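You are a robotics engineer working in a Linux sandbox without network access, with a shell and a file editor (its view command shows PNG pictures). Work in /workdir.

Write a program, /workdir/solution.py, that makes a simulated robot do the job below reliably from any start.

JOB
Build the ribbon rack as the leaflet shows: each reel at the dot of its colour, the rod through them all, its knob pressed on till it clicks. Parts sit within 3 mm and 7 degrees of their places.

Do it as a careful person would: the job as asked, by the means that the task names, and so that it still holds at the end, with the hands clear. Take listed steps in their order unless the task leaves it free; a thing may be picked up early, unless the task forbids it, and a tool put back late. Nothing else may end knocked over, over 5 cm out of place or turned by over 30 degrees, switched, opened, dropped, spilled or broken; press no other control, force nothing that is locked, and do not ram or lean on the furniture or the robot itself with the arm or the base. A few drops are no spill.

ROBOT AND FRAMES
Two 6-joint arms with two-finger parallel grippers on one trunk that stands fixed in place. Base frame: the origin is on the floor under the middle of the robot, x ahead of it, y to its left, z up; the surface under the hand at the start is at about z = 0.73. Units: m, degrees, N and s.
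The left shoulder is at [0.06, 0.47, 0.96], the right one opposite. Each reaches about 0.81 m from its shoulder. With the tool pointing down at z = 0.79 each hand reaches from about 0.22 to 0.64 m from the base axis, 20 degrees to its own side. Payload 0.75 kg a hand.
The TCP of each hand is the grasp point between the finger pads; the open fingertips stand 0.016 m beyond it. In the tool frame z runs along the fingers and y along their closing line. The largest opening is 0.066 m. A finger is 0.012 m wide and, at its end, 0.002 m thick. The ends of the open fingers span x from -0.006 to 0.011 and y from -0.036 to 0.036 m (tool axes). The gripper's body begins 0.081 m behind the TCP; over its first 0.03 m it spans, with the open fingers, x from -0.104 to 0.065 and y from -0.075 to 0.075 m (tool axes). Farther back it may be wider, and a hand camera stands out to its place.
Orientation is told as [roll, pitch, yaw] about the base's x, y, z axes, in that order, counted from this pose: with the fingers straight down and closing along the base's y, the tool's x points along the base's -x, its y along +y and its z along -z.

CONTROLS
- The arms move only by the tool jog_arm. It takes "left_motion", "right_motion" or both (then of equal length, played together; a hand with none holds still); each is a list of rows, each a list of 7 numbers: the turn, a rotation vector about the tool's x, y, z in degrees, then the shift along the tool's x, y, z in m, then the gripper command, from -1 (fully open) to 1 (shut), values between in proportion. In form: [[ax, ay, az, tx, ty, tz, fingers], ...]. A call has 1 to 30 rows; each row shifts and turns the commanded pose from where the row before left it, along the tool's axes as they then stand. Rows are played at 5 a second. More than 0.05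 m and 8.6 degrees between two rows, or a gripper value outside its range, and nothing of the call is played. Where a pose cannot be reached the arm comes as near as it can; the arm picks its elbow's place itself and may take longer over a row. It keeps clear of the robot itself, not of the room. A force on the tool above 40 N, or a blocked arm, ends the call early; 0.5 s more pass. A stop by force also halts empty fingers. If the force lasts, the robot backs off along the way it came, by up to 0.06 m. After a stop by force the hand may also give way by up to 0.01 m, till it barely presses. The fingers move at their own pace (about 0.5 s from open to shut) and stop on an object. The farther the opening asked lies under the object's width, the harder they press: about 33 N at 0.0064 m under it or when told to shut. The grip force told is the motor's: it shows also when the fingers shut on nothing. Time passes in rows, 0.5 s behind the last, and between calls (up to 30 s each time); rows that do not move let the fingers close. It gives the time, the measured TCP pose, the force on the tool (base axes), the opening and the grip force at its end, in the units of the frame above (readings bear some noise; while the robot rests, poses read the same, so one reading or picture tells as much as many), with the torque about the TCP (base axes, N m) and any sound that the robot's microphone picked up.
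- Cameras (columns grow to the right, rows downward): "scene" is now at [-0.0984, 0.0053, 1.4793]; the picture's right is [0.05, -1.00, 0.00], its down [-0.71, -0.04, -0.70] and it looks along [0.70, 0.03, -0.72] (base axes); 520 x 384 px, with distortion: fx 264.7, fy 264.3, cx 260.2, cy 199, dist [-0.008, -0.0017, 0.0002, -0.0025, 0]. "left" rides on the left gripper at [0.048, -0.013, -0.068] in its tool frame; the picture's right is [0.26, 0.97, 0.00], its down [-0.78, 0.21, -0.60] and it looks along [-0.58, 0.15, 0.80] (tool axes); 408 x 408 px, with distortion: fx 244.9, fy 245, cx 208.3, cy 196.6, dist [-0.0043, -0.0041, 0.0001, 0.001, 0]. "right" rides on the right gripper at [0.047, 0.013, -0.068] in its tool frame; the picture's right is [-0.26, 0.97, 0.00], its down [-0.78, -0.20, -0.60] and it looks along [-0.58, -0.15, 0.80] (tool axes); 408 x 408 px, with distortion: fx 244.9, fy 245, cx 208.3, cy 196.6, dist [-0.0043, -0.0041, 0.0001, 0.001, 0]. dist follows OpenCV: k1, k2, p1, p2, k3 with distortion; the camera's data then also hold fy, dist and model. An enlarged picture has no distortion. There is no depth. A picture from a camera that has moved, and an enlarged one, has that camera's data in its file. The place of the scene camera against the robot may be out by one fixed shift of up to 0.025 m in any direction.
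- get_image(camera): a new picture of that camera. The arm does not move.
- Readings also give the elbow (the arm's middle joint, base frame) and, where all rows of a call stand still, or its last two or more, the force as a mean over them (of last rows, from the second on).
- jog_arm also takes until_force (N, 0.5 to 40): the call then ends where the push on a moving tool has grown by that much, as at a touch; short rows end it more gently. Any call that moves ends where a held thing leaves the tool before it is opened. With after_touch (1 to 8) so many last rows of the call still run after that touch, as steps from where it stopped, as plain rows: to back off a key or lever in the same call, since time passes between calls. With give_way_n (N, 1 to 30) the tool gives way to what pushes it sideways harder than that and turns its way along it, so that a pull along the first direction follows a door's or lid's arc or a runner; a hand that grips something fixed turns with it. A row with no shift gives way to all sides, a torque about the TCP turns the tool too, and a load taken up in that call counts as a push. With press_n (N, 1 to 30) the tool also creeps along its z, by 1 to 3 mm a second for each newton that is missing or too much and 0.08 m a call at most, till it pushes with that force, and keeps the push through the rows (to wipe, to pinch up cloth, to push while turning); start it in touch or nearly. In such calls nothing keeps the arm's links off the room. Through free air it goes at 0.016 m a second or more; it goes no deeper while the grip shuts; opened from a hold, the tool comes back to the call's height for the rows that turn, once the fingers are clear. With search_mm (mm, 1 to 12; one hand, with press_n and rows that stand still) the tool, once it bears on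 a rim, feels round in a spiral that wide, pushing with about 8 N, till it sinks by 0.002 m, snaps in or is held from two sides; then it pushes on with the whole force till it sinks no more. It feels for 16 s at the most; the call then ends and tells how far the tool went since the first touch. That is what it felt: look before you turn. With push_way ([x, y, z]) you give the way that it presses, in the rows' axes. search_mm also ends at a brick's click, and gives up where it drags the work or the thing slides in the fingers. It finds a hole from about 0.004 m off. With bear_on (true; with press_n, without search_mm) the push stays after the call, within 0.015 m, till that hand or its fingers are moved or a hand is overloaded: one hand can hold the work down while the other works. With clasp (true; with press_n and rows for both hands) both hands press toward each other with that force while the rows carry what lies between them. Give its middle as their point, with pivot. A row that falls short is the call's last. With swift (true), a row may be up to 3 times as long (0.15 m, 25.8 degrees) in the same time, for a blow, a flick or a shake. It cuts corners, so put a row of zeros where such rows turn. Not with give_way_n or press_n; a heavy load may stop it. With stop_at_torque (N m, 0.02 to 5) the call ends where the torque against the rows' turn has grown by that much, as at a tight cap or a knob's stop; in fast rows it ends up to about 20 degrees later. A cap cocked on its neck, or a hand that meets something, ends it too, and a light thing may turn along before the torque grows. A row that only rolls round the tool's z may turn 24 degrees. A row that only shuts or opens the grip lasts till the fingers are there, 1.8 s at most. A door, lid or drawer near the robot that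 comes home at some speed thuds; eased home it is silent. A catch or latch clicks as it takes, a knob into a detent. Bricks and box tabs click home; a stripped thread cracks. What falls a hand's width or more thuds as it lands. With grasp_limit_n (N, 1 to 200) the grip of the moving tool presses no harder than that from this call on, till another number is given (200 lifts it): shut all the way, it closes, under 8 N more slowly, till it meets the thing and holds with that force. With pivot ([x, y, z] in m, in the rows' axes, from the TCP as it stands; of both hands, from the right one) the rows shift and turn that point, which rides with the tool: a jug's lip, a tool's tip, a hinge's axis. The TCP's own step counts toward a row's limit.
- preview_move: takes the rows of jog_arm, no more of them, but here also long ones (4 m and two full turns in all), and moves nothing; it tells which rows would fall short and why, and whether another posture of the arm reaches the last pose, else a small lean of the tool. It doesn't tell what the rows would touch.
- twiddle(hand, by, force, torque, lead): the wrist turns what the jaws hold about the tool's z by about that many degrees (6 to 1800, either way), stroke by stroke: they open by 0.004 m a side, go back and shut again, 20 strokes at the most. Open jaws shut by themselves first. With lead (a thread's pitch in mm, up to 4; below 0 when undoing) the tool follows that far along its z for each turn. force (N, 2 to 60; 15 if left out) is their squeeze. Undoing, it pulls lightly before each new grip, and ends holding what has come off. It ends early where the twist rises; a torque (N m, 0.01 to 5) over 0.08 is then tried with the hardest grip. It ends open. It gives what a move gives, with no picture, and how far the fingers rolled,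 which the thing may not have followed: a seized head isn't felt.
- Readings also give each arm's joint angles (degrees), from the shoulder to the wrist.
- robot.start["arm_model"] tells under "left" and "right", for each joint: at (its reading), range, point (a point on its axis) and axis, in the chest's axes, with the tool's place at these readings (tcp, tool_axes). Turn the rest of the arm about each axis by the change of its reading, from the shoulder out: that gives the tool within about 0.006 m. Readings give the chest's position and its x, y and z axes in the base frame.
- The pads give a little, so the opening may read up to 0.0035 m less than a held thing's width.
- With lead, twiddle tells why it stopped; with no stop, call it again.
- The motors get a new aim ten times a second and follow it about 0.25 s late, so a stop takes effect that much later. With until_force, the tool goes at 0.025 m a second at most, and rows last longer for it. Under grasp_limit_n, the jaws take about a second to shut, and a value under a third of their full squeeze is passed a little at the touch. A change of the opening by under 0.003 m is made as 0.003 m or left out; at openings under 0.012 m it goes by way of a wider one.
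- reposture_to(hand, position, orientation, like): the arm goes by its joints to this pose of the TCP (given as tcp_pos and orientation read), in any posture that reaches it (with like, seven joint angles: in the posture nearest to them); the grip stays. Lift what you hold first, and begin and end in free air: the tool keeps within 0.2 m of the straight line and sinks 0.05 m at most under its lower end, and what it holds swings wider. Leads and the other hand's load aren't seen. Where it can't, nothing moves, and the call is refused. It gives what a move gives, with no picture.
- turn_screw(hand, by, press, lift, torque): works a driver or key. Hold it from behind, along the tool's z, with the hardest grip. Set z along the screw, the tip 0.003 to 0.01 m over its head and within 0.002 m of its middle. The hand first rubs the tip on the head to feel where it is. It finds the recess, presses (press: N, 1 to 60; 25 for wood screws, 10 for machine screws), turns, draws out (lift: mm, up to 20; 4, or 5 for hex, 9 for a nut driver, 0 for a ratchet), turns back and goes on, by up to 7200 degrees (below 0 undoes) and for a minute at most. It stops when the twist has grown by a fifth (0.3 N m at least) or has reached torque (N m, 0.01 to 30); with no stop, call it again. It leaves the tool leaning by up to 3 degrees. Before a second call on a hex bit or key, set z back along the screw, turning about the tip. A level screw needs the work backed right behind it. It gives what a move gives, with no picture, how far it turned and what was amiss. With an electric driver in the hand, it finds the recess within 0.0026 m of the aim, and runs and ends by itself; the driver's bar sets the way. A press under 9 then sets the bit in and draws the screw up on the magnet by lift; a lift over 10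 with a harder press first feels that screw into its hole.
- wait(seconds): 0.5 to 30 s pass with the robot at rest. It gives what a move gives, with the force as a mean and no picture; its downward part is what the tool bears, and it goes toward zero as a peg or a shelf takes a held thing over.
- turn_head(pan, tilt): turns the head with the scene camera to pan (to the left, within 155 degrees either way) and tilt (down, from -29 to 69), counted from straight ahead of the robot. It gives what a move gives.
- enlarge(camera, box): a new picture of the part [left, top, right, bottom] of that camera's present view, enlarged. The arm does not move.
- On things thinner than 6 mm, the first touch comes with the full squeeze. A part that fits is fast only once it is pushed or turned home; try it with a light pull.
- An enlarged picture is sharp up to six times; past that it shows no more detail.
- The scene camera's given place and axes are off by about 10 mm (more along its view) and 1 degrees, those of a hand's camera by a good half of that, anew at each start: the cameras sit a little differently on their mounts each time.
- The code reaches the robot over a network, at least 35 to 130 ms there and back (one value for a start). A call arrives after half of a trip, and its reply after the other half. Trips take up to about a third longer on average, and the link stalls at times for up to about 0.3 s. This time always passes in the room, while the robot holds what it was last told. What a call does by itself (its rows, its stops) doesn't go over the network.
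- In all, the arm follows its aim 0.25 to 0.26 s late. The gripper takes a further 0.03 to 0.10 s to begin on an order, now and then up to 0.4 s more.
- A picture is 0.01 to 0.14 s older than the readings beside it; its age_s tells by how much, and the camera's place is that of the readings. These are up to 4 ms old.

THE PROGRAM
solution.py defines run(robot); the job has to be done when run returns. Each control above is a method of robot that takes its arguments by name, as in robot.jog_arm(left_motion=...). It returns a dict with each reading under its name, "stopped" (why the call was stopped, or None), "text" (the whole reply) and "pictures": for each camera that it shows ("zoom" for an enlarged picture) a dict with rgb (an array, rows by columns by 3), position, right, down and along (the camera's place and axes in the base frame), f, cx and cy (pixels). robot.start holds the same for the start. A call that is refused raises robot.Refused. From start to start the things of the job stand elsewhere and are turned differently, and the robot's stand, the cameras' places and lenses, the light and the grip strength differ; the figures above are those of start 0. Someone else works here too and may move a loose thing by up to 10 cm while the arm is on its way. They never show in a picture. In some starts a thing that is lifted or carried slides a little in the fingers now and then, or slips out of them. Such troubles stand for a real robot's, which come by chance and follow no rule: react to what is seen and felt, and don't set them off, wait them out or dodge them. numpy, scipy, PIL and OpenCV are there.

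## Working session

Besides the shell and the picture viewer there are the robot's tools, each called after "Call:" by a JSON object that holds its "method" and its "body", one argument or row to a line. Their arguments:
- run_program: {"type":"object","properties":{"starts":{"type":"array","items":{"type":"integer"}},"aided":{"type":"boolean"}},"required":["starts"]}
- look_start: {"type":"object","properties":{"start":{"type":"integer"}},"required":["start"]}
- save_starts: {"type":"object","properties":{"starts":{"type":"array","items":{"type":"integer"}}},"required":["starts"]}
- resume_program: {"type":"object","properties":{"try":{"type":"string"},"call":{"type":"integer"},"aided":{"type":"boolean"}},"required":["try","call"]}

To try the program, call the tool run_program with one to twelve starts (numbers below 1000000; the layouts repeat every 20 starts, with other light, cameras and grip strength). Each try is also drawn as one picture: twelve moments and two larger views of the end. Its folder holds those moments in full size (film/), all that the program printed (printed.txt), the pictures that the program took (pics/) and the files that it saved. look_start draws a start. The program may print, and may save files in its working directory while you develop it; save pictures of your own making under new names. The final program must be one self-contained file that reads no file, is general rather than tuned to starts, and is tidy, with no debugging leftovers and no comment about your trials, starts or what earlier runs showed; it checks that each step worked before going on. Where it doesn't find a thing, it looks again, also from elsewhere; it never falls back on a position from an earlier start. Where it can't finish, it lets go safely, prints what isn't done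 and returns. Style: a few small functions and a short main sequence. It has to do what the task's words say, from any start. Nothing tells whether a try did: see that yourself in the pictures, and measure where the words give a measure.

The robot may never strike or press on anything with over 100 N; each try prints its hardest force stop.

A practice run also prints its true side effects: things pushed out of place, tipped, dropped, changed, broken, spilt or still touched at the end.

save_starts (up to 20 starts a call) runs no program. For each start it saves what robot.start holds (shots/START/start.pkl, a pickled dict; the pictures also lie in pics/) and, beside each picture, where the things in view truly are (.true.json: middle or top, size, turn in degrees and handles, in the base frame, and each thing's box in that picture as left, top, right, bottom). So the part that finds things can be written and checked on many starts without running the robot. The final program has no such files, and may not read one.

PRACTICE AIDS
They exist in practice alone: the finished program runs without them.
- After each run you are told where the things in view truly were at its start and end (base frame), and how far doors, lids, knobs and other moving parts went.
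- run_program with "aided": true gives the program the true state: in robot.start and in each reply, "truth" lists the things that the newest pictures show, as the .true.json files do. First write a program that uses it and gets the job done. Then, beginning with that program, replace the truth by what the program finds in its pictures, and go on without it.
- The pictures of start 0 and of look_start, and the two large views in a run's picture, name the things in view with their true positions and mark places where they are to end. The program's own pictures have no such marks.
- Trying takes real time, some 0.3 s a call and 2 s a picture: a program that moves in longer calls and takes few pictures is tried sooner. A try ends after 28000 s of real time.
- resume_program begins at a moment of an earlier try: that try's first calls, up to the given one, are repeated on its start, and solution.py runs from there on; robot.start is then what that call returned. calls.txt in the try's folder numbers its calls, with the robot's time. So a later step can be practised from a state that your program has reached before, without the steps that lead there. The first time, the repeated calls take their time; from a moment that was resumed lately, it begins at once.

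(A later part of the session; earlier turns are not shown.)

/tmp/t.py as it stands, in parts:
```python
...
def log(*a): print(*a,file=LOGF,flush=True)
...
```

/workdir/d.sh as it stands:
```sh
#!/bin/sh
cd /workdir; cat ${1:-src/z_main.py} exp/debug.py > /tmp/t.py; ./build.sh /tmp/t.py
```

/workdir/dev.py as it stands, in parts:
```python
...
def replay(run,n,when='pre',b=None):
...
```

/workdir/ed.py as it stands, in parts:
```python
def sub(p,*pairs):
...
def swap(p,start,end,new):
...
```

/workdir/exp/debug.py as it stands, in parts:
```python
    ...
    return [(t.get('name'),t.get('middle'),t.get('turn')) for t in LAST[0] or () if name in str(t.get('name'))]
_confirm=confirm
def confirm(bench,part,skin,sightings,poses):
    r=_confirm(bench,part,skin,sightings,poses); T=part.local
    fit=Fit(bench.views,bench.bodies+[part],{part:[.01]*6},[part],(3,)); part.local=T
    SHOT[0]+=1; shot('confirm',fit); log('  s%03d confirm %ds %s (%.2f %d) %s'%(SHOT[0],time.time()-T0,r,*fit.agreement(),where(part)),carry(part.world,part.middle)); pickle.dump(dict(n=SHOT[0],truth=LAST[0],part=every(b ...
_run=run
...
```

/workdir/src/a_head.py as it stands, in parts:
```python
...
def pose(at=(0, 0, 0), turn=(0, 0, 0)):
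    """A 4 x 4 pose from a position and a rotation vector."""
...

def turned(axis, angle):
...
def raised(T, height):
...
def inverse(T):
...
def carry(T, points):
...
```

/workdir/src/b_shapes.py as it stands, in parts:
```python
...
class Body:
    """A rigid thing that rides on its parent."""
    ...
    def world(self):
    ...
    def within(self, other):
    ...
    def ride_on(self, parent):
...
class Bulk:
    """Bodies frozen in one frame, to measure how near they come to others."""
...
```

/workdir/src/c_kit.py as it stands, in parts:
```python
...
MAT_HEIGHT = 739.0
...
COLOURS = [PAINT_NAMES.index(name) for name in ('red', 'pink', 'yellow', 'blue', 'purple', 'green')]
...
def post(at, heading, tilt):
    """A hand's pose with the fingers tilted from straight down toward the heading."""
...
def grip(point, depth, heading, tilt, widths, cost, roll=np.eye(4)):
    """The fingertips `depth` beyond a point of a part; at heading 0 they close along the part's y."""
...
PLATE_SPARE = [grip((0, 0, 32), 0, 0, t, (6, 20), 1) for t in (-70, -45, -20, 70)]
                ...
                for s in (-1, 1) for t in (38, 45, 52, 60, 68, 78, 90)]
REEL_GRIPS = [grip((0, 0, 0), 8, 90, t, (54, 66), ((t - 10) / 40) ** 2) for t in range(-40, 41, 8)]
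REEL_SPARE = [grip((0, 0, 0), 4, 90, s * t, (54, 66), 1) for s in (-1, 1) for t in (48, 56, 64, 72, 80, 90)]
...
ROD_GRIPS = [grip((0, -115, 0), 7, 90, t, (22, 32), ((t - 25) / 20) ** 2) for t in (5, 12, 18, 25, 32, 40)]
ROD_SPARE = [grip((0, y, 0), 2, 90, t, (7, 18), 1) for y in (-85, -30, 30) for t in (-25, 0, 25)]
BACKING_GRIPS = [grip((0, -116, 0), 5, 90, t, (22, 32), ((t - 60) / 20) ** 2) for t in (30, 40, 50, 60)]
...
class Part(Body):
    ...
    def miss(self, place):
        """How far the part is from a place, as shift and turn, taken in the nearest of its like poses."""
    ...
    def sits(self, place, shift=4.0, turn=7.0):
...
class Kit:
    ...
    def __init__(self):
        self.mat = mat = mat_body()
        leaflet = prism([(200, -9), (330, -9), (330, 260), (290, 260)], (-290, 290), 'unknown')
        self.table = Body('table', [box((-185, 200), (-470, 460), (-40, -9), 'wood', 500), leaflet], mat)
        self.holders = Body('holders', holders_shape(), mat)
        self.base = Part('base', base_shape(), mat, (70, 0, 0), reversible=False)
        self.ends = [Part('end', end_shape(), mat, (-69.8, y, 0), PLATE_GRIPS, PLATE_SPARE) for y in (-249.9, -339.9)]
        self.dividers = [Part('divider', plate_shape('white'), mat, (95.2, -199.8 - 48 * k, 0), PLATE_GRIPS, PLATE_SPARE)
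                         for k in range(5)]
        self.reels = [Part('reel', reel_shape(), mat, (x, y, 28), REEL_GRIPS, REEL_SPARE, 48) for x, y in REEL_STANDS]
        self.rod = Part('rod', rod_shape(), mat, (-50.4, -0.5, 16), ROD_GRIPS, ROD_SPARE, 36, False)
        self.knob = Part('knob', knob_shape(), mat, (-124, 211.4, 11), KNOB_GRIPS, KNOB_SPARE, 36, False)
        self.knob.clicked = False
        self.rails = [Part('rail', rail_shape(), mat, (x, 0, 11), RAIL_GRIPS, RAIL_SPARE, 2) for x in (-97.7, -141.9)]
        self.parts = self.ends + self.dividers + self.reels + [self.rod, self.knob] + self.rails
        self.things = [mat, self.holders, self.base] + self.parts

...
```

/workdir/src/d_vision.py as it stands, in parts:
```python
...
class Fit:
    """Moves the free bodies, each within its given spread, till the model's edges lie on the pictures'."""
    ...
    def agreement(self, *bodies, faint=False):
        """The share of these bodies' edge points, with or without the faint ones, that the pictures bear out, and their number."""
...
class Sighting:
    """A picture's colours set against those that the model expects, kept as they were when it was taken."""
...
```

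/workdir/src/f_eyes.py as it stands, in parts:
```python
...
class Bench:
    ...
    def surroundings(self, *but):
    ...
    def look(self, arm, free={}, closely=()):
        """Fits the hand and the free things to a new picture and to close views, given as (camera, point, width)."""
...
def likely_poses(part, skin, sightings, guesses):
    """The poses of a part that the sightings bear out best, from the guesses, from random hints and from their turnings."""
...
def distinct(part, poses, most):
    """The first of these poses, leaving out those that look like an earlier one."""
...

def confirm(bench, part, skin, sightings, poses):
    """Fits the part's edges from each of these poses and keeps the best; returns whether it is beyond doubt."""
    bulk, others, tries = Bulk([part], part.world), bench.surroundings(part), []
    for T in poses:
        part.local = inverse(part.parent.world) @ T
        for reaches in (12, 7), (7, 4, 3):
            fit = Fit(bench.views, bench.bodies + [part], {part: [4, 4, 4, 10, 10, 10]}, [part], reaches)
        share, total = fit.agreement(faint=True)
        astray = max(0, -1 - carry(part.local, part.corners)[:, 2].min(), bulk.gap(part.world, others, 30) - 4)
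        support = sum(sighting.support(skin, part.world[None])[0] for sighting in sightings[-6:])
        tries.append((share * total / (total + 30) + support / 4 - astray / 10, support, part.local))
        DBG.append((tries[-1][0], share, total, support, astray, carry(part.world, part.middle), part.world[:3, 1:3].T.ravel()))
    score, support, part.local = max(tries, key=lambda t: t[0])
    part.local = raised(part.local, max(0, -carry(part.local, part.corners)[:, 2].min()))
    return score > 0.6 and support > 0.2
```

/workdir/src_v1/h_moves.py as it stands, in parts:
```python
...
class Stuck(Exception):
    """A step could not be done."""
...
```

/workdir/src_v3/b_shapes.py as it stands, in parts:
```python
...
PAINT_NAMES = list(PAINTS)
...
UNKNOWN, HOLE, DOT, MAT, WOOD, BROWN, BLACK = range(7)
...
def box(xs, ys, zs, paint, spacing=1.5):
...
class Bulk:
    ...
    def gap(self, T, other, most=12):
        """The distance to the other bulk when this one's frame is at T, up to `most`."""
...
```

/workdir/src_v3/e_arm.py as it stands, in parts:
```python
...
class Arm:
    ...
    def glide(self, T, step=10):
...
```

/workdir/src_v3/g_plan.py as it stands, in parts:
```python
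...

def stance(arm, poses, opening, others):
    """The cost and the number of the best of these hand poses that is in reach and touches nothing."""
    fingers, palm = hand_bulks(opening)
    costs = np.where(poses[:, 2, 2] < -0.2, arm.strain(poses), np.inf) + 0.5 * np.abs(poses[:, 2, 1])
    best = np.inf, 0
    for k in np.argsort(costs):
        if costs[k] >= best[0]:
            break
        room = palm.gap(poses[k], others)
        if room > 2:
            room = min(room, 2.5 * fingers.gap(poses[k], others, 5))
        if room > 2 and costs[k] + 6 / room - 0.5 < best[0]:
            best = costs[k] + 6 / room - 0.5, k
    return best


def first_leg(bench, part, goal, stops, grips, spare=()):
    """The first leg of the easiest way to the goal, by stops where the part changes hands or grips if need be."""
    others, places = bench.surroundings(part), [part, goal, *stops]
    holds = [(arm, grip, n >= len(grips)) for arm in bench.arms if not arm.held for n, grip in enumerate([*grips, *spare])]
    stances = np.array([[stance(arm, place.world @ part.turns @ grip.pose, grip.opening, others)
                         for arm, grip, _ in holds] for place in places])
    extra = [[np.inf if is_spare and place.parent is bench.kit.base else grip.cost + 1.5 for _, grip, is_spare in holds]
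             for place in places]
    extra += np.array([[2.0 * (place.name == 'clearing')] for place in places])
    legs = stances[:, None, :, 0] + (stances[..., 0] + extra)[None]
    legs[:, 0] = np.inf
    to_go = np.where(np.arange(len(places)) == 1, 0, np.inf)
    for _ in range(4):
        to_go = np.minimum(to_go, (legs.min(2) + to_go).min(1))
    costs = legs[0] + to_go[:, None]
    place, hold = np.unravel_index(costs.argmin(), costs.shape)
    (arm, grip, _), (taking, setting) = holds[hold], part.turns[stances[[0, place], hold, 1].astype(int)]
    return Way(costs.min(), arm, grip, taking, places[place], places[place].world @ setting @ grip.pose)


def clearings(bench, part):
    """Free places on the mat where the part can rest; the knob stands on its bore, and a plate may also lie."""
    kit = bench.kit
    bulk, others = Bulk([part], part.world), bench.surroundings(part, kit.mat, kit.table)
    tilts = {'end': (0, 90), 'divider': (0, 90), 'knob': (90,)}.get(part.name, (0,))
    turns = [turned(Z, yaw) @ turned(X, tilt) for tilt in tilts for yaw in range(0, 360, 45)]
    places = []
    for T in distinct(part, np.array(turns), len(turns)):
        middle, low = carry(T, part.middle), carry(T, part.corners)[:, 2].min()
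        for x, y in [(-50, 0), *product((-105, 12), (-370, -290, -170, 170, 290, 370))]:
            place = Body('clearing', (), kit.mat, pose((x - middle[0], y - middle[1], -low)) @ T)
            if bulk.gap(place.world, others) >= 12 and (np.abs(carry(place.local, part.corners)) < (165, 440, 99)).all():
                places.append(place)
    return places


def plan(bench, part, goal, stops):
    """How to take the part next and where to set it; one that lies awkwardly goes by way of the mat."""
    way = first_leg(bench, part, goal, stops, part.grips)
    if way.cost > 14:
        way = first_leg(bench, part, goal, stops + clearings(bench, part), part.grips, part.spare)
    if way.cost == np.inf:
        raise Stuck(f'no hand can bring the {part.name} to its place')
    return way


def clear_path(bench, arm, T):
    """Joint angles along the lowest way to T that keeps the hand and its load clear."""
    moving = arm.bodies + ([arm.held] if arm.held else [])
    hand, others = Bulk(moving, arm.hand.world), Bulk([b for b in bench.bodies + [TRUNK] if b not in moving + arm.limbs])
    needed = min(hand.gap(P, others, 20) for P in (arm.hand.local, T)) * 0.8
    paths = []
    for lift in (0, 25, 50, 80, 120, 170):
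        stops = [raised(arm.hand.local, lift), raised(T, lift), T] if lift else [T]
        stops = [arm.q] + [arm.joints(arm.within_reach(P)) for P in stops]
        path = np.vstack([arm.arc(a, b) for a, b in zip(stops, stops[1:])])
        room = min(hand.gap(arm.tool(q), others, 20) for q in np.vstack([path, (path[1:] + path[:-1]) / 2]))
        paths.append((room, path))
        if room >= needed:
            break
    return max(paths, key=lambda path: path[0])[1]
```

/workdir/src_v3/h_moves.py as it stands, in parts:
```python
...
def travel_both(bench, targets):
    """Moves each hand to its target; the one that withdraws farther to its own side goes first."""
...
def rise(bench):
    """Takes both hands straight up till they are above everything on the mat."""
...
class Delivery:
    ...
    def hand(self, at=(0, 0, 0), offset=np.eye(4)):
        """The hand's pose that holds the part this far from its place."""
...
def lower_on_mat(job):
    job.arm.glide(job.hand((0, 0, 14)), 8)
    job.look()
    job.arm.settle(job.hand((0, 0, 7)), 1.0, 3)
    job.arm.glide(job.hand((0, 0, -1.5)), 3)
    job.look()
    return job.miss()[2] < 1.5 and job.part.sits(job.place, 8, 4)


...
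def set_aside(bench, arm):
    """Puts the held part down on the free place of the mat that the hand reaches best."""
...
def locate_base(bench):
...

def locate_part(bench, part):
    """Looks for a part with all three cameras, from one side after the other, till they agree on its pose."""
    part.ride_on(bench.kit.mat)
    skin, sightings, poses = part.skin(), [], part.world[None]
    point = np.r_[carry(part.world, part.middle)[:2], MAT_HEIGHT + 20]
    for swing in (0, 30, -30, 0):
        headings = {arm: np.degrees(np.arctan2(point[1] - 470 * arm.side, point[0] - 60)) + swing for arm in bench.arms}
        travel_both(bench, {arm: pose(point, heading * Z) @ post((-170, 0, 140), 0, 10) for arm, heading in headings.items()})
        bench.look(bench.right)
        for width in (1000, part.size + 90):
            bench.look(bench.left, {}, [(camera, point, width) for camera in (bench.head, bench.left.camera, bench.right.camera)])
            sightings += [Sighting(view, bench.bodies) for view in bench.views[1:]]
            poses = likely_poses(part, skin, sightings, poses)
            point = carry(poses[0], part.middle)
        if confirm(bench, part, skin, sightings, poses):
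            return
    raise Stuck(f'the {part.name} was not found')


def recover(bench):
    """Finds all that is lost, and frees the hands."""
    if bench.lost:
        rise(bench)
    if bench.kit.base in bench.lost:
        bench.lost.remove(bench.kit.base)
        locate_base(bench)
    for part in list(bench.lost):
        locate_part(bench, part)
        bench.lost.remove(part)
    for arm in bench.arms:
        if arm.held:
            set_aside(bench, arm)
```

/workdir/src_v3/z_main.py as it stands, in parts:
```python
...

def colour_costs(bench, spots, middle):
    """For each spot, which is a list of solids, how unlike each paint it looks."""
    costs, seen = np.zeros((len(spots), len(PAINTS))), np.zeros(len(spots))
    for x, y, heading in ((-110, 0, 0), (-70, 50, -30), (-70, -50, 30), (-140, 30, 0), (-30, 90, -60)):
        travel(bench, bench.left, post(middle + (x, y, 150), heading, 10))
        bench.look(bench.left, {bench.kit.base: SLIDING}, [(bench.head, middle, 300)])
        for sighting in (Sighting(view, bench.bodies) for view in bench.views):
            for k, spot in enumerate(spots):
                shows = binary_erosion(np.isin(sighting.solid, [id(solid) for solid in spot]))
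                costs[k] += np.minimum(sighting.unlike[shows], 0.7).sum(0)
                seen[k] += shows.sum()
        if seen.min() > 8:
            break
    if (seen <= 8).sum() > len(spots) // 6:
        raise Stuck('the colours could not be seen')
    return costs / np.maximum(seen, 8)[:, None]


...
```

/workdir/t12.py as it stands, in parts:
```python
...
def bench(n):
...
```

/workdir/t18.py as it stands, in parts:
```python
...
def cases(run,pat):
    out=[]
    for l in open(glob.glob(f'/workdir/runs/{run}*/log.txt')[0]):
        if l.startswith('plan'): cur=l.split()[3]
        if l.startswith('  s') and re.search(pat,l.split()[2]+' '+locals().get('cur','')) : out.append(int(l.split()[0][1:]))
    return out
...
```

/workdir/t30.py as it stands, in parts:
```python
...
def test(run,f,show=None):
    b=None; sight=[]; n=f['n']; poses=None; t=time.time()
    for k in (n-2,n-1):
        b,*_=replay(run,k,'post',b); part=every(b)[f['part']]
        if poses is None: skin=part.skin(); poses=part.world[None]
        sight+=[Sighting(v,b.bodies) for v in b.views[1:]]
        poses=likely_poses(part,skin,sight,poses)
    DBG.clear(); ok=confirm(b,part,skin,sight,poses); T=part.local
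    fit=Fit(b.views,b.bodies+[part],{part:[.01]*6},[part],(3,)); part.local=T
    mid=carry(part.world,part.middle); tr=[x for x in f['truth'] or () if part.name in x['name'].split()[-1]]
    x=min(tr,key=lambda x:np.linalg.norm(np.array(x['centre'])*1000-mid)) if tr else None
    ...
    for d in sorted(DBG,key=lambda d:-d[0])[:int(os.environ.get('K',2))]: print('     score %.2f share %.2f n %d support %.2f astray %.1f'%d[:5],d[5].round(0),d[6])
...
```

View /workdir/pics/m1.png

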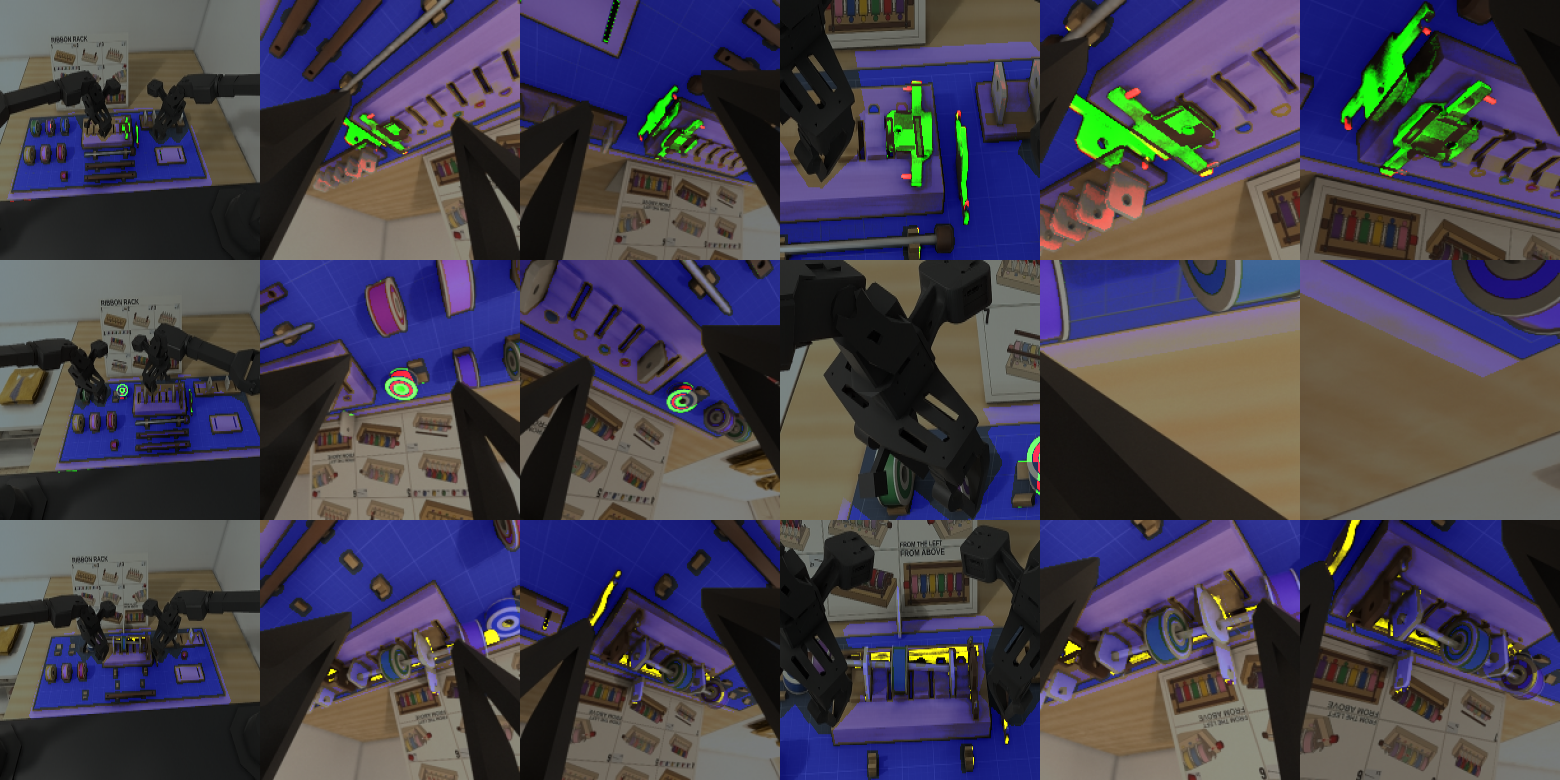

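```bash
cd /workdir && cat > t39.py <<'E'
from dev import *
for run in sys.argv[1:]:
    L=open(glob.glob(f'runs/{run}*/log.txt')[0]).read().split('\n'); groups=[[]]
    for l in L:
        if ' colour_costs ' in l and l.startswith('  s'): groups[-1].append(int(l.split()[0][1:]))
        elif l.startswith('colour_costs'): groups.append([]); print('  was',l[22:])
    for g,ns in enumerate(groups[:2]):
        b=None; costs=0; seen=0
        for n in ns:
            b,*_=replay(run,n,'post',b); kit=b.kit
            spots=[[s for s in r.solids if s.paint==DOT] for r in kit.reels] if g==0 else [[s] for s in kit.base.solids if s.paint==DOT]
            for s in (Sighting(v,b.bodies) for v in b.views):
                m=[binary_erosion(np.isin(s.solid,[id(x) for x in spot])) for spot in spots]
                costs=costs+np.array([np.minimum(s.unlike[k],0.7).sum(0) for k in m]); seen=seen+np.array([k.sum() for k in m])
        costs=costs/np.maximum(seen,8)[:,None]
        print(run,' '.join('%s%.2f/%.2f/%.2f'%(PAINT_NAMES[COLOURS[c[COLOURS].argmin()]][:2],*np.sort(c[COLOURS])[:2],c[WOOD]) for c in costs))
E
python3 t39.py 030 031_start23 033 > /tmp/c.txt & python3 t30.py 032 21 33 59 89 97 118 138 154 173 192 236 328 340 346 354 | cut -c1-130| grep -v "^     score"; wait; cat /tmp/c.txt
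```

```text
032 21 end True 0.79 399 [ 433. -155.  766.] y axis [ 0.05  1.   -0.01] truth ([0.436, -0.158, 0.766], -93.0, 0) 14s
032 33 end True 0.77 413 [ 433. -155.  766.] y axis [-0.05 -1.   -0.  ] truth ([0.436, -0.158, 0.766], -93.0, 0) 13s
032 59 divider True 0.95 197 [ 512. -234.  758.] y axis [-0.02  0.28  0.96] truth ([0.515, -0.235, 0.759], -84.0, 74) 11s
032 89 divider False 0.49 108 [593.  18. 761.] y axis [ 0.49 -0.07 -0.87] truth ([0.595, 0.011, 0.762], -89.0, 19) 12s
032 97 divider True 0.45 137 [ 509. -377.  772.] y axis [ 0.2  -0.97 -0.11] truth ([0.515, -0.38, 0.776], -90.0, 0) 12s
032 118 reel True 0.98 113 [507. 184. 755.] y axis [ 0.08  0.12 -0.99] truth ([0.509, 0.183, 0.755], -85.0, 8) 9s
032 138 reel True 0.97 453 [507. 185. 755.] y axis [-0.09 -0.12  0.99] truth ([0.509, 0.183, 0.755], -85.0, 8) 10s
032 154 reel True 0.90 917 [473.   4. 789.] y axis [-0.16  0.    0.99] truth ([0.475, 0.001, 0.789], 81.0, 171) 11s
032 173 reel True 0.95 360 [283. 272. 767.] y axis [-0.15 -0.99 -0.  ] truth ([0.284, 0.269, 0.767], -8.0, 90) 10s
032 192 rod True 0.97 500 [328. -35. 767.] y axis [ 0.99 -0.05  0.12] truth ([0.332, -0.038, 0.766], 89.0, 83) 11s
032 236 knob True 0.99 135 [288. 198. 750.] y axis [0. 1. 0.] truth None 10s
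032 328 rail True 0.77 133 [504. -31. 779.] y axis [ 0.08 -0.99 -0.07] truth ([0.5, -0.008, 0.782], -92.0, 3) 11s
032 340 rail True 0.51 204 [493.   5. 786.] y axis [ 0.02 -1.   -0.01] truth ([0.5, -0.008, 0.782], -92.0, 3) 10s
032 346 rail True 0.81 160 [512.  -3. 771.] y axis [ 0.04  1.   -0.03] truth ([0.5, -0.008, 0.782], -92.0, 3) 11s
032 354 rail True 0.98 514 [341.  -3. 743.] y axis [0.02 1.   0.  ] truth ([0.5, -0.008, 0.782], -92.0, 3) 10sTraceback (most recent call last):
  File "/workdir/t39.py", line 15, in <module>
    costs=costs/np.maximum(seen,8)[:,None]
                ~~~~~~~~~~~~~~~~~~^^^^^^^^
IndexError: invalid index to scalar variable.
```

```bash
cd /workdir && grep -n "colour\|match" runs/030*/log.txt | cut -c1-200; K=6 python3 t30.py 032 97 346 340| cut -c1-150
```

```text
12:  s007 c24 name_colours l 0.98 | hand 1.1/0.2 | base 0.0/0.0 (0.99 127)
13:name_colours c24 31s ['red', 'pink', 'yellow', 'blue', 'purple', 'green']
14:  s008 c27 name_colours l 0.92 | hand 4.4/0.3 | base 0.0/0.0 (0.97 436)
15:name_colours c27 35s ['purple', 'red', 'green', 'yellow', 'blue', 'pink']
032 97 divider True 0.85 170 [ 511. -378.  776.] y axis [-0.  1.  0.] truth ([0.515, -0.38, 0.776], -90.0, 0) 11s
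     score 1.05 share 0.72 n 358 support 1.53 astray 0.0 [ 511. -378.  776.] [-0.    1.    0.   -0.01 -0.    1.  ]
     score 0.89 share 0.62 n 331 support 1.27 astray 0.0 [ 511. -378.  776.] [-0.  1.  0.  0.  0. -1.]
     score 0.62 share 0.27 n 369 support 1.47 astray 0.0 [ 507. -378.  777.] [ 0.19 -0.97 -0.12 -0.96 -0.16 -0.23]
     score 0.60 share 0.27 n 350 support 1.40 astray 0.0 [ 515. -376.  774.] [ 0.18 -0.97 -0.13 -0.98 -0.18 -0.06]
     score 0.54 share 0.27 n 281 support 1.21 astray 0.0 [ 509. -377.  773.] [-0.2   0.97  0.11  0.11  0.13 -0.99]
     score 0.36 share 0.35 n 331 support 1.19 astray 2.6 [ 507. -379.  780.] [ 0.04 -1.    0.02  0.99  0.03 -0.14]
032 340 rail True 0.55 196 [496.   2. 784.] y axis [-0.07  1.    0.06] truth ([0.5, -0.008, 0.782], -92.0, 3) 10s
     score 0.80 share 0.58 n 321 support 1.10 astray 0.0 [496.   2. 784.] [-0.07  1.    0.06  0.04  0.06 -1.  ]
     score 0.59 share 0.56 n 108 support 0.61 astray 0.0 [502.  -3. 777.] [-0.21  0.95  0.22 -0.8  -0.29  0.52]
     score 0.57 share 0.35 n 336 support 1.00 astray 0.0 [501. -12. 780.] [-0.03 -1.    0.02 -0.99  0.03  0.16]
     score 0.48 share 0.34 n 149 support 0.81 astray 0.0 [504.  -9. 776.] [ 0.15 -0.98 -0.15  0.33 -0.1   0.94]
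     score 0.13 share 0.17 n 411 support -0.10 astray 0.0 [510. -27. 790.] [ 0.91  0.11 -0.4   0.4  -0.    0.92]
     score -1.46 share 0.20 n 231 support -0.09 astray 16.1 [513. -10. 805.] [-0.72  0.11 -0.68 -0.02 -0.99 -0.13]
032 346 rail True 0.61 148 [505. -25. 775.] y axis [-0.03 -1.    0.04] truth ([0.5, -0.008, 0.782], -92.0, 3) 11s
     score 0.69 share 0.62 n 190 support 0.64 astray 0.0 [505. -25. 775.] [-0.03 -1.    0.04 -0.66  0.05  0.75]
     score 0.61 share 0.52 n 230 support 0.60 astray 0.0 [506. -49. 774.] [-0.04  1.    0.02 -0.13 -0.03  0.99]
     score 0.58 share 0.45 n 363 support 0.68 astray 0.0 [498.  20. 787.] [-0.05  1.    0.07  0.87  0.08 -0.48]
     score 0.56 share 0.47 n 152 support 0.68 astray 0.0 [497.  13. 786.] [ 0.15 -0.98 -0.15 -0.7   0.01 -0.72]
     score 0.53 share 0.44 n 201 support 0.59 astray 0.0 [505. -48. 776.] [ 0.04 -1.   -0.02  0.96  0.03  0.29]
     score 0.49 share 0.42 n 166 support 0.54 astray 0.0 [508. -32. 773.] [-0.16  0.97  0.16 -0.47  0.07 -0.88]
```

View /workdir/pics/m1.png

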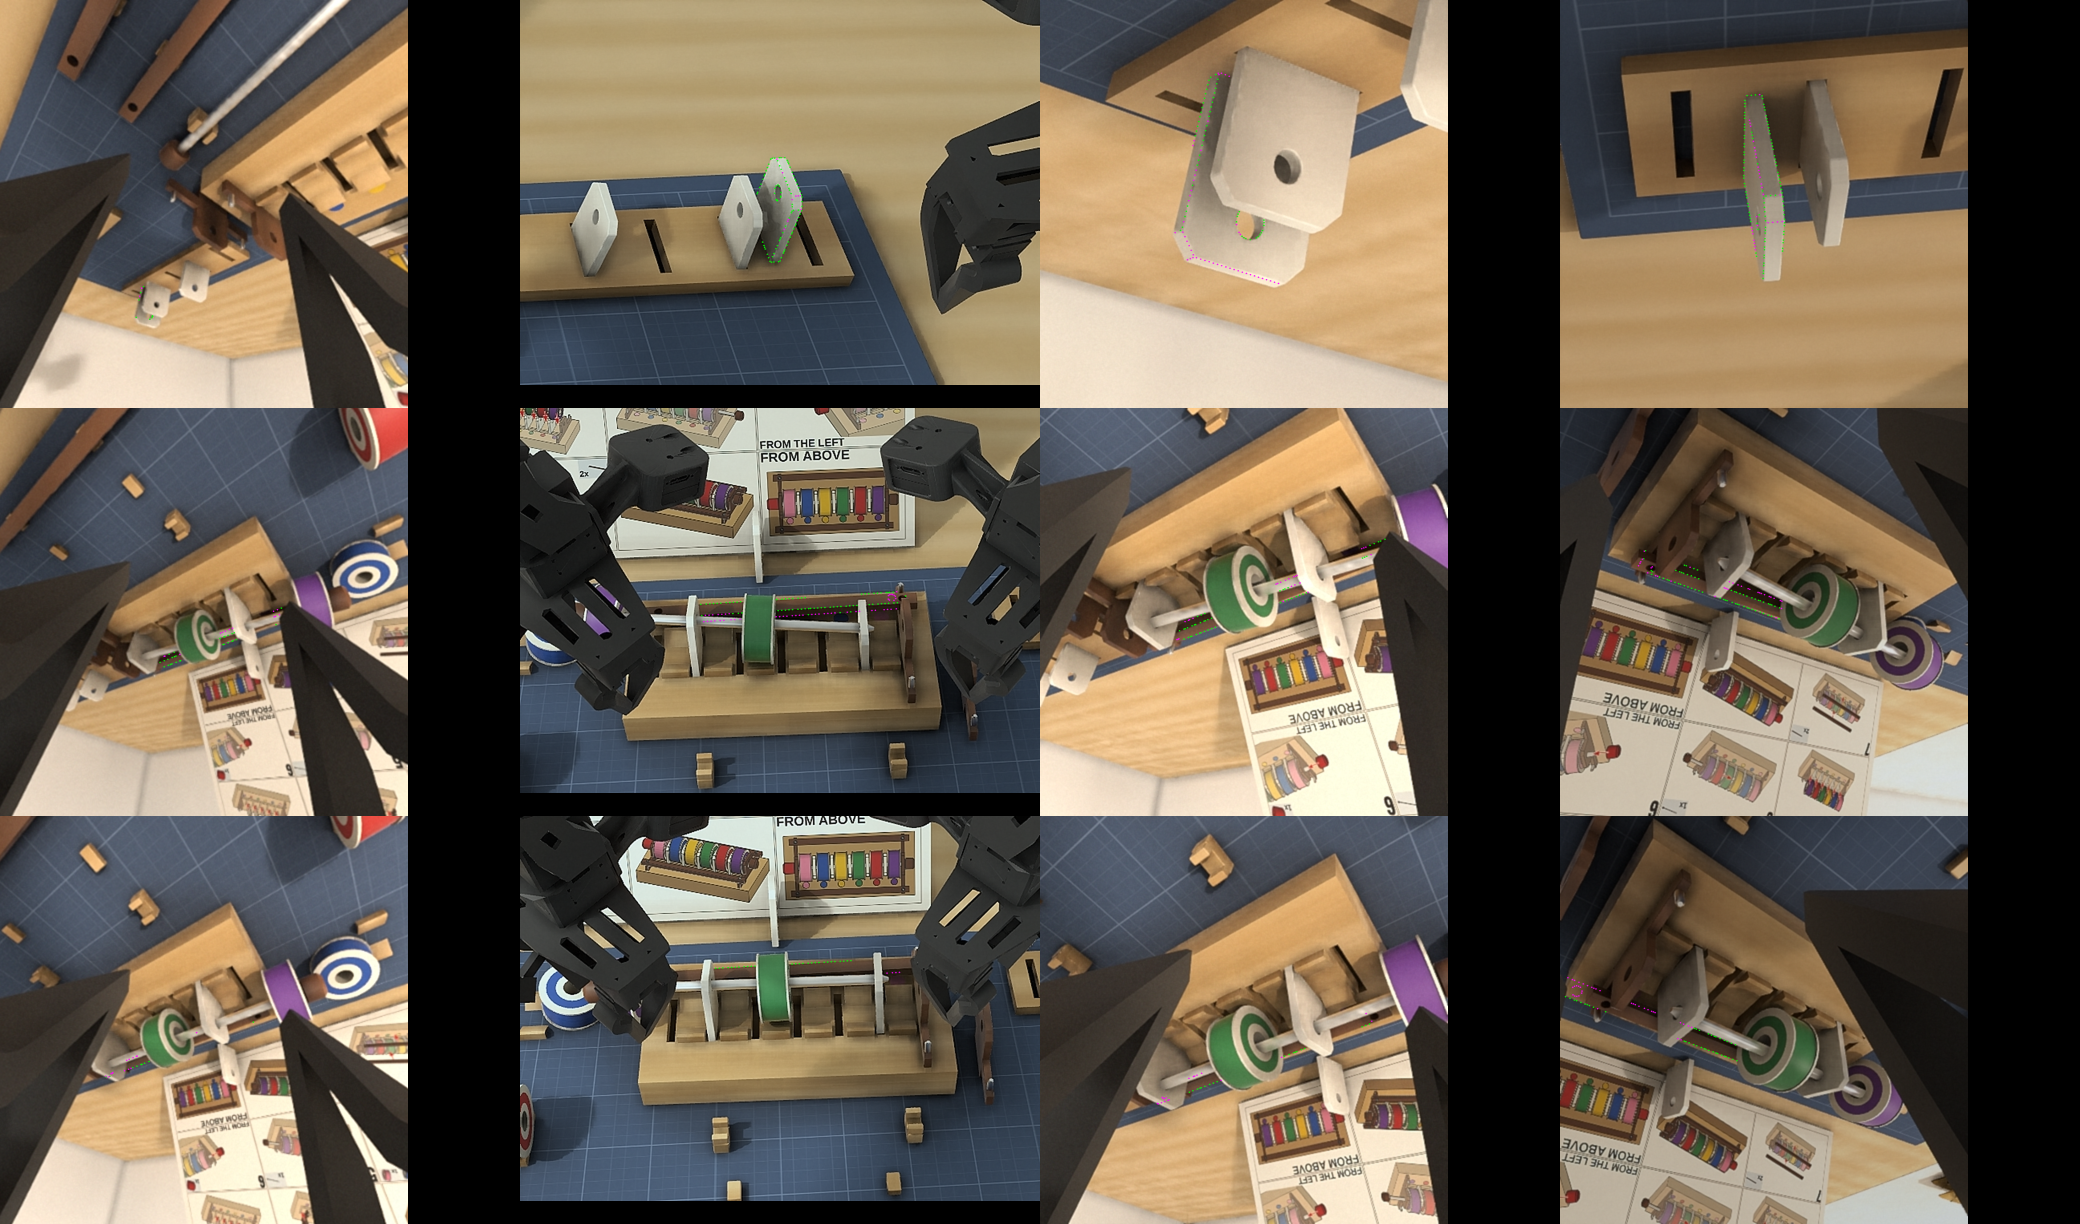

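```bash
cd /workdir && python3 t39.py 031_start41 031_start23 032 033 | grep -v was
```

```text
031_start41 re0.14/0.63/0.70 pi0.09/0.51/0.70 ye0.20/0.70/0.63 bl0.10/0.69/0.70 pu0.11/0.48/0.70 gr0.12/0.70/0.69
031_start41 ye0.66/0.69/0.08 pi0.07/0.45/0.70 ye0.65/0.69/0.07 bl0.10/0.66/0.70 ye0.64/0.69/0.06 ye0.12/0.70/0.69 ye0.64/0.69/0.06 gr0.10/0.70/0.70 ye0.62/0.69/0.06 re0.10/0.63/0.70 ye0.62/0.69/0.06 pu0.07/0.47/0.70
031_start23 re0.22/0.65/0.70 pi0.22/0.60/0.66 ye0.30/0.70/0.60 bl0.20/0.70/0.70 pu0.11/0.48/0.70 gr0.12/0.70/0.70
031_start23 ye0.70/0.70/0.12 pi0.10/0.50/0.70 ye0.70/0.70/0.12 bl0.08/0.70/0.70 ye0.69/0.70/0.11 ye0.13/0.70/0.70 ye0.67/0.69/0.10 gr0.09/0.70/0.70 ye0.63/0.70/0.12 re0.10/0.64/0.70 ye0.62/0.70/0.13 pu0.12/0.53/0.70
032 re0.14/0.63/0.70 pi0.11/0.55/0.67 ye0.26/0.70/0.61 bl0.11/0.69/0.70 pu0.13/0.48/0.70 gr0.19/0.70/0.69
032 ye0.69/0.70/0.07 pi0.06/0.46/0.70 ye0.69/0.70/0.06 bl0.11/0.67/0.70 ye0.68/0.70/0.05 ye0.13/0.70/0.70 ye0.67/0.70/0.04 gr0.11/0.69/0.70 ye0.65/0.70/0.03 re0.08/0.63/0.70 ye0.65/0.70/0.03 pu0.10/0.53/0.70
033 re0.15/0.63/0.70 pi0.12/0.56/0.68 ye0.24/0.70/0.62 bl0.14/0.69/0.70 pu0.13/0.49/0.70 gr0.16/0.70/0.70
033 pi0.69/0.69/0.09 pi0.06/0.48/0.70 ye0.69/0.69/0.07 bl0.08/0.68/0.70 ye0.68/0.70/0.07 ye0.12/0.70/0.70 ye0.67/0.69/0.07 gr0.13/0.70/0.70 ye0.66/0.70/0.06 re0.09/0.65/0.70 ye0.65/0.70/0.06 pu0.09/0.52/0.70
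```

```bash
cd /workdir && cat t24.py t28.py; grep -n "base \[" runs/03[013]*/log.txt | grep "put" | awk -F'base' '{print $1,$NF}' | awk '{print $1,$(NF-2),$(NF-1),$NF}' | awk -F/ '{if($2!=p)print; p=$2}' | cut -c1-100
```

```text
from dev import *
import time
mats=pickle.load(open('mats.pkl','rb')); rng=np.random.default_rng(1)
def drop(part,x,y,R):
    T=turned(Z,rng.uniform(0,360))@R; m=carry(T,part.middle); part.parent=b.kit.mat; part.local=pose((x-m[0],y-m[1],-carry(T,part.corners)[:,2].min()))@T
I,FX,FY=np.eye(4),turned(X,90),turned(Y,90)
for idx,R,region in ((0,FX,(-130,60,-400,-140)),(2,FX,(-60,140,-400,-140)),(0,I,(-130,60,-400,-140)),(7,FX,(-130,140,140,400)),(7,I,(-130,140,140,400)),(13,I,(-130,0,-300,0)),(14,I,(-130,100,140,300)),(14,FX,(-130,100,140,300)),(15,I,(-150,-30,-100,100)),(15,FY,(-150,-30,-100,100))):
  for trial in range(int(sys.argv[1]) if len(sys.argv)>1 else 3):
    n=rng.integers(20); b=Bench(Fake(n)); kit=b.kit; kit.mat.local=mats[n][0]; kit.base.local=pose((58,0,0))
    steps=sum(leaflet(kit,[kit.reels[k] for k in (4,0,5,2,3,1)],False),[])
    for s in steps[:idx]: s.part.parent,s.part.local=kit.base,s.goal.local
    step=steps[idx]; part=step.part
    for _ in range(500):
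        drop(part,rng.uniform(*region[:2]),rng.uniform(*region[2:]),R)
        if Bulk([part]).gap(np.eye(4),b.surroundings(part,kit.mat,kit.table))>1: break
    t=time.time(); legs='%s n%d %s: '%(part.name,n,twist(part.local).round(0))
    for _ in range(6):
        stops=[p for p in step.stops if not any(q.sits(p,8,180) for q in kit.parts if q is not part)]
        try: w=plan(b,part,step.goal,stops)
        except Stuck: legs+='XXXX'; break
        legs+='%.0f %s a%d t%d>%d %s | '%(w.cost,w.arm.name[0],w.grip.across,np.degrees(np.arccos(-(part.world@w.turn@w.grip.pose)[2,2]*.9999)),np.degrees(np.arccos(-w.landing[2,2]*.9999)),w.place.parent.name[0]+str(w.place.local[:2,3].round(0)))
        part.parent,part.local=w.place.parent,w.place.local
        if part.sits(step.goal): break
    print(legs,'%.0fs'%(time.time()-t),flush=True)
from dev import *
import time
mats=pickle.load(open('mats.pkl','rb'))
for n in (1,3,19,0,9,11,17):
    b=Bench(Fake(n)); kit=b.kit; kit.mat.local=mats[n][0]; kit.base.local=pose((56,8*np.sign(mats[n][1][1,3]),0)); t=time.time()
    st=leaflet(kit,[kit.reels[k] for k in (4,0,5,2,3,1)][::-1],True)
    for s in st[0]: s.part.parent,s.part.local=kit.base,s.goal.local
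    for step in st[1]+st[2][:1]:
        part=step.part; legs='%d %s: '%(n,part.name)
        for _ in range(5):
            try: w=plan(b,part,step.goal,step.stops)
            except Stuck: legs+='XXXX'; break
            H=part.world@w.turn@w.grip.pose
            legs+='%.0f %s a%d t%d>%d %s q%s>%s| '%(w.cost,w.arm.name[0],w.grip.across,np.degrees(np.arccos(-H[2,2]*.9999)),np.degrees(np.arccos(-w.landing[2,2]*.9999)),w.place.parent.name[0]+str(twist(w.place.local)[[0,1,3,5]].round(0)),w.arm.joints(H).round(0)[2:],w.arm.joints(w.landing).round(0)[2:])
            part.parent,part.local=w.place.parent,w.place.local
            if part.sits(step.goal): break
        print(legs.replace('.',''),'%.0fs'%(time.time()-t))
runs/030_start26/log.txt:31:put [54.2 13.0 0.9]
runs/031_start23/log.txt:181:put 59.3 -15.8 -0.3]
runs/033_start81/log.txt:33:put [49.6 6.7 -0.2]
```

```bash
cd /workdir && python3 - <<'E'
from ed import *
swap('src/f_eyes.py','def confirm(bench',None,'''def best_fit(bench, part, skin, sightings, poses):
    """Fits the part's edges from each of these poses and keeps the best; returns how sure that is, from 0 to 1."""
    bulk, others, tries = Bulk([part], part.world), bench.surroundings(part), []
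    for T in poses:
        part.local = inverse(part.parent.world) @ T
        for reaches in (12, 7), (7, 4, 3):
            fit = Fit(bench.views, bench.bodies + [part], {part: [4, 4, 4, 10, 10, 10]}, [part], reaches)
        share, total = fit.agreement(faint=True)
        sunk_or_afloat = max(0, -1 - carry(part.local, part.corners)[:, 2].min(), bulk.gap(part.world, others, 30) - 4)
        sureness = share * total / (total + 30) - sunk_or_afloat / 10
        support = sum(sighting.support(skin, part.world[None])[0] for sighting in sightings[-6:])
        tries.append((sureness + support / 4, sureness * (support > 0.3), part.local))
    _, sureness, part.local = max(tries, key=lambda t: t[0])
    part.local = raised(part.local, max(0, -carry(part.local, part.corners)[:, 2].min()))
    return sureness


''')
swap('src/h_moves.py','def locate_part(bench',None,'''def locate_part(bench, part):
    """Looks for a part with all three cameras, from one side after the other, till they agree on its pose."""
    part.ride_on(bench.kit.mat)
    skin, sightings, poses = part.skin(), [], part.world[None]
    point = np.r_[carry(part.world, part.middle)[:2], MAT_HEIGHT + 20]
    for swing, distances, enough in (0, (170, 170), 0.6), (20, (70, 230), 0.55), (-20, (230, 70), 0.5), (0, (170, 170), 0.3):
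        spot = np.clip(point, (270, -400, 0), (560, 400, MAT_HEIGHT + 60))
        headings = [np.degrees(np.arctan2(spot[1] - 470 * arm.side, spot[0] - 60)) + swing for arm in bench.arms]
        travel_both(bench, {arm: pose(spot, heading * Z) @ post((-distance, 0, 140), 0, 10)
                            for arm, heading, distance in zip(bench.arms, headings, distances)})
        bench.look(bench.right)
        for width in (1000, part.size + 90):
            bench.look(bench.left, {}, [(camera, point, width) for camera in (bench.head, bench.left.camera, bench.right.camera)])
            sightings = sightings[-9:] + [Sighting(view, bench.bodies) for view in bench.views[1:]]
            poses = likely_poses(part, skin, sightings, poses)
            point = carry(poses[0], part.middle)
        if best_fit(bench, part, skin, sightings, poses) > enough:
            if (np.abs(carry(part.within(bench.kit.base), part.middle)[:2]) < (62, 125)).all():
                part.ride_on(bench.kit.base)
            return
    raise Stuck(f'the {part.name} was not found')


def recover(bench):
    """Finds all that is lost, and frees the hands."""
    if bench.lost:
        rise(bench)
    if bench.kit.base in bench.lost:
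        bench.lost.remove(bench.kit.base)
        locate_base(bench)
    for part in list(bench.lost):
        locate_part(bench, part)
        bench.lost.remove(part)
    for arm in bench.arms:
        if arm.held:
            set_aside(bench, arm)


''')
sub('src/h_moves.py','''    job.arm.glide(job.hand((0, 0, -1.5)), 3)
    job.look()
    return job.miss()[2] < 1.5 and job.part.sits(job.place, 8, 4)''','''    job.arm.glide(job.hand((0, 0, -2)), 3)
    if job.miss()[2] > 1:
        job.arm.glide(job.hand((0, 0, -3)), 3)
    job.look()
    return job.part.sits(job.place, 5, 5)''')
sub('src/c_kit.py','''REEL_GRIPS =''','''PLATE_SPARE += [grip((0, 0, 27), 1.6 - 4.4 * abs(np.sin(np.radians(t))), 0, t, (54, 66), 2, turned(X, s * 90))
                for s in (-1, 1) for t in (-35, 0, 35)]
CROSSBAR_GRIPS = [grip((x, 0, 18.3), 1.6 - 4.4 * abs(np.sin(np.radians(t))), 0, t, (11, 22), 2, turned(X, s * 90))
                  for x in (-35, 35) for s in (-1, 1) for t in (-25, 0, 25)]
REEL_GRIPS =''',
"ROD_SPARE = [grip((0, y, 0), 2, 90, t, (7, 18), 1) for y in (-85, -30, 30) for t in (-25, 0, 25)]",
"ROD_SPARE = [grip((0, y, 0), depth, 90, t, (7, 18), 2 - depth / 4) for y in (-85, -30, 30) for t in (-25, 0, 25) for depth in (2.5, 5)]",
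"PLATE_GRIPS, PLATE_SPARE) for y in (-249.9, -339.9)]","PLATE_GRIPS, PLATE_SPARE + CROSSBAR_GRIPS)\n                     for y in (-249.9, -339.9)]",
"box((-185, 200), (-470, 460)","box((-185, 320), (-500, 460)")
sub('src/g_plan.py','def stance(arm, poses, opening, others):\n    """The cost and the number of the best of these hand poses that is in reach and touches nothing."""',
'def stance(arm, poses, opening, others, slack=0):\n    """The cost and the number of the best of these hand poses that is in reach and leaves room, less the slack."""',
"2.5 * fingers.gap(poses[k], others, 5))","2.5 * (fingers.gap(poses[k], others, 5) + slack))",
"grips, spare=()):","grips, spare=(), slack=0):",
"grip.opening, others)\n                         for arm","grip.opening, others, slack * (place is part))\n                         for arm")
swap('src/g_plan.py','def clearings(bench','def clear_path','''def clearings(bench, part):
    """Free places on the mat where the part can rest, or from where a rail tips onto its broad side."""
    kit = bench.kit
    bulk, others = Bulk([part], part.world), bench.surroundings(part, kit.mat, kit.table)
    standing, lying, tipping = ((0, 0, 0), 0), ((90, 0, 0), 0), ((0, 48, 0), 5)
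    postures = {'end': (standing, lying), 'divider': (standing, lying), 'knob': (lying,), 'rail': (standing, tipping)}
    places = []
    for tilt, height in postures.get(part.name, (standing,)):
        for T in distinct(part, np.array([turned(Z, yaw) @ pose(turn=tilt) for yaw in range(0, 360, 45)]), 8):
            middle, low = carry(T, part.middle), carry(T, part.corners)[:, 2].min()
            for x, y in [(-50, 0), (-120, 0), *product((-105, 12), (-370, -290, -170, 170, 290, 370))]:
                place = Body('clearing', (), kit.mat, pose((x - middle[0], y - middle[1], height - low)) @ T)
                if bulk.gap(place.world, others) >= 12 and (np.abs(carry(place.local, part.corners)) < (165, 440, 99)).all():
                    places.append(place)
    return places


def plan(bench, part, goal, stops):
    """How to take the part next and where to set it; one that lies awkwardly goes by way of the mat."""
    way = first_leg(bench, part, goal, stops, part.grips)
    for slack, bearable in (0, 14), (2.5, 99), (6, 99):
        if way.cost > bearable:
            way = first_leg(bench, part, goal, stops + clearings(bench, part), part.grips, part.spare, slack)
    if way.cost == np.inf:
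        raise Stuck(f'no hand can bring the {part.name} to its place')
    return way


''')
sub('exp/debug.py','''_confirm=confirm
def confirm(bench,part,skin,sightings,poses):
    r=_confirm(''','''_confirm=best_fit
def best_fit(bench,part,skin,sightings,poses):
    r=_confirm(''',"confirm %ds %s (","confirm %ds %.2f (")
sub('t30.py',"DBG.clear(); ok=confirm(","ok=best_fit(")
E
sed -i '/for d in sorted(DBG/d' t30.py; python3 t24.py 3
```

```text
end n9 [ -11. -273.    3.   53.   90.   90.]: 23 r a44 t0>0 m[-105. -197.] | 15 l a44 t30>60 m[-105.  170.] | 3 l a6 t20>20 b[  0. 102.] |  5s
end n10 [ -19. -264.    3.   64.   76.   76.]: 20 r a44 t12>12 m[-105. -197.] | 12 r a44 t30>60 m[-105.  170.] | 3 l a6 t28>28 b[  0. 102.] |  4s
end n14 [   5. -248.    3.   68.   72.   72.]: 19 r a44 t0>0 m[-105. -197.] | 11 r a44 t30>60 m[-105.  170.] | 3 l a6 t35>35 b[  0. 102.] |  4s
divider n3 [  33. -302.    3.   90.    2.    2.]: 20 r a54 t0>0 m[  12. -343.] | 11 r a44 t30>60 m[-120.    0.] | 4 r a6 t42>42 b[ 0. 68.] |  10s
divider n16 [ -37. -194.    3.   75.   59.   59.]: 15 r a44 t22>68 m[  12. -290.] | 6 r a6 t42>42 b[ 0. 68.] |  6s
divider n12 [ -17. -250.    3.   77.   55.   55.]: 16 r a44 t12>78 m[  12. -370.] | 10 r a6 t35>35 b[  0. -34.] | 4 l a6 t42>42 b[ 0. 68.] |  6s
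end n15 [ -81. -202.    0.   -0.   -0. -109.]: 11 r a6 t42>42 b[ 0. 34.] | 7 l a6 t50>50 b[  0. 102.] |  0s
end n19 [  -4. -281.    0.   -0.   -0. -149.]: 15 r a6 t10>10 m[-105. -170.] | 10 r a6 t42>42 b[  0. -68.] | 6 l a6 t50>50 b[  0. 102.] |  2s
end n9 [   8. -305.    0.    0.    0.  161.]: 10 r a6 t42>42 b[  0. -68.] | 5 l a6 t50>50 b[  0. 102.] |  0s
reel n16 [-31. 169.  12.  76.  57.  57.]: 10 r a54 t34>56 m[  12. -370.] | 2 r a54 t17>16 b[  0. -85.] |  9s
reel n8 [132. 341.  12.  76. -58. -58.]: 14 l a54 t34>56 m[-105. -170.] | 3 r a54 t24>25 b[  0. -85.] |  8s
reel n5 [  7. 344.  12.  61.  81.  81.]: 14 l a54 t34>58 m[-105.  170.] | 5 r a54 t32>32 b[  0. -85.] |  9s
reel n17 [ 12. 179.  28.   0.   0. -13.]: 4 l a54 t25>28 b[  0. -85.] |  1s
reel n15 [-96. 331.  28.   0.   0.  68.]: 9 l a54 t28>28 b[ 0. 51.] | 4 r a54 t28>24 b[  0. -85.] |  1s
reel n18 [ 133.  303.   28.   -0.   -0. -110.]: 7 l a54 t8>16 b[ 0. 17.] | 4 r a54 t28>24 b[  0. -85.] |  1s
rod n7 [ -57. -184.   11.    0.    0.  -75.]: 8 r a22 t11>5 m[-50.  -0.] | 3 r a22 t26>25 b[ 0. -1.] |  0s
rod n11 [ -37. -217.   11.    0.    0.   48.]: 6 r a7 t10>0 m[-50.  -0.] | 3 r a22 t26>25 b[ 0. -1.] |  2s
rod n12 [ -45. -118.   11.    0.    0.   12.]: 7 r a7 t0>20 m[-50.  -0.] | 3 r a22 t26>25 b[ 0. -1.] |  2s
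knob n0 [ 28. 165.  11.   0.   0. 139.]: 6 l a22 t17>17 b[  0. 116.] |  0s
knob n8 [-125.  153.   11.    0.    0.   78.]: 4 l a22 t45>45 b[  0. 116.] |  0s
knob n7 [-125.  272.   11.    0.    0.   22.]: 5 l a22 t41>40 b[  0. 116.] |  0s
knob n8 [-109.  294.   11.   70.  -68.  -68.]: 3 l a22 t45>45 b[  0. 116.] |  0s
knob n15 [ 15. 239.  11.  90.   9.   9.]: 3 l a22 t35>55 b[  0. 116.] |  0s
knob n6 [ 56. 266.  11.  88. -24. -24.]: 3 l a22 t35>55 b[  0. 116.] |  0s
rail n0 [-120.  -80.    4.    0.    0.  172.]: 18 r a12 t0>48 m[  12. -290.] | 10 r a12 t56>35 b[50.  0.] |  1s
rail n13 [-65.  51.   4.   0.   0.  28.]: 19 r a12 t0>48 m[  12. -290.] | 8 r a12 t52>25 b[50.  0.] |  1s
rail n6 [ -71.  -99.    4.   -0.   -0. -176.]: 9 r a12 t0>0 b[50.  0.] |  0s
rail n2 [ -95.   97.    6.  108.   33. -108.]: 15 l a8 t0>42 m[ 12. 290.] | 7 l a12 t49>15 b[50.  0.] |  1s
rail n19 [-31.  77.   6.   0.  90.  -0.]: 16 l a8 t20>45 m[ 12. 170.] | 8 l a12 t52>25 b[50.  0.] |  1s
rail n11 [ -70.  -87.    6.  127.    2. -127.]: 15 r a8 t0>42 m[  12. -290.] | 7 r a12 t49>15 b[50.  0.] |  1s
```

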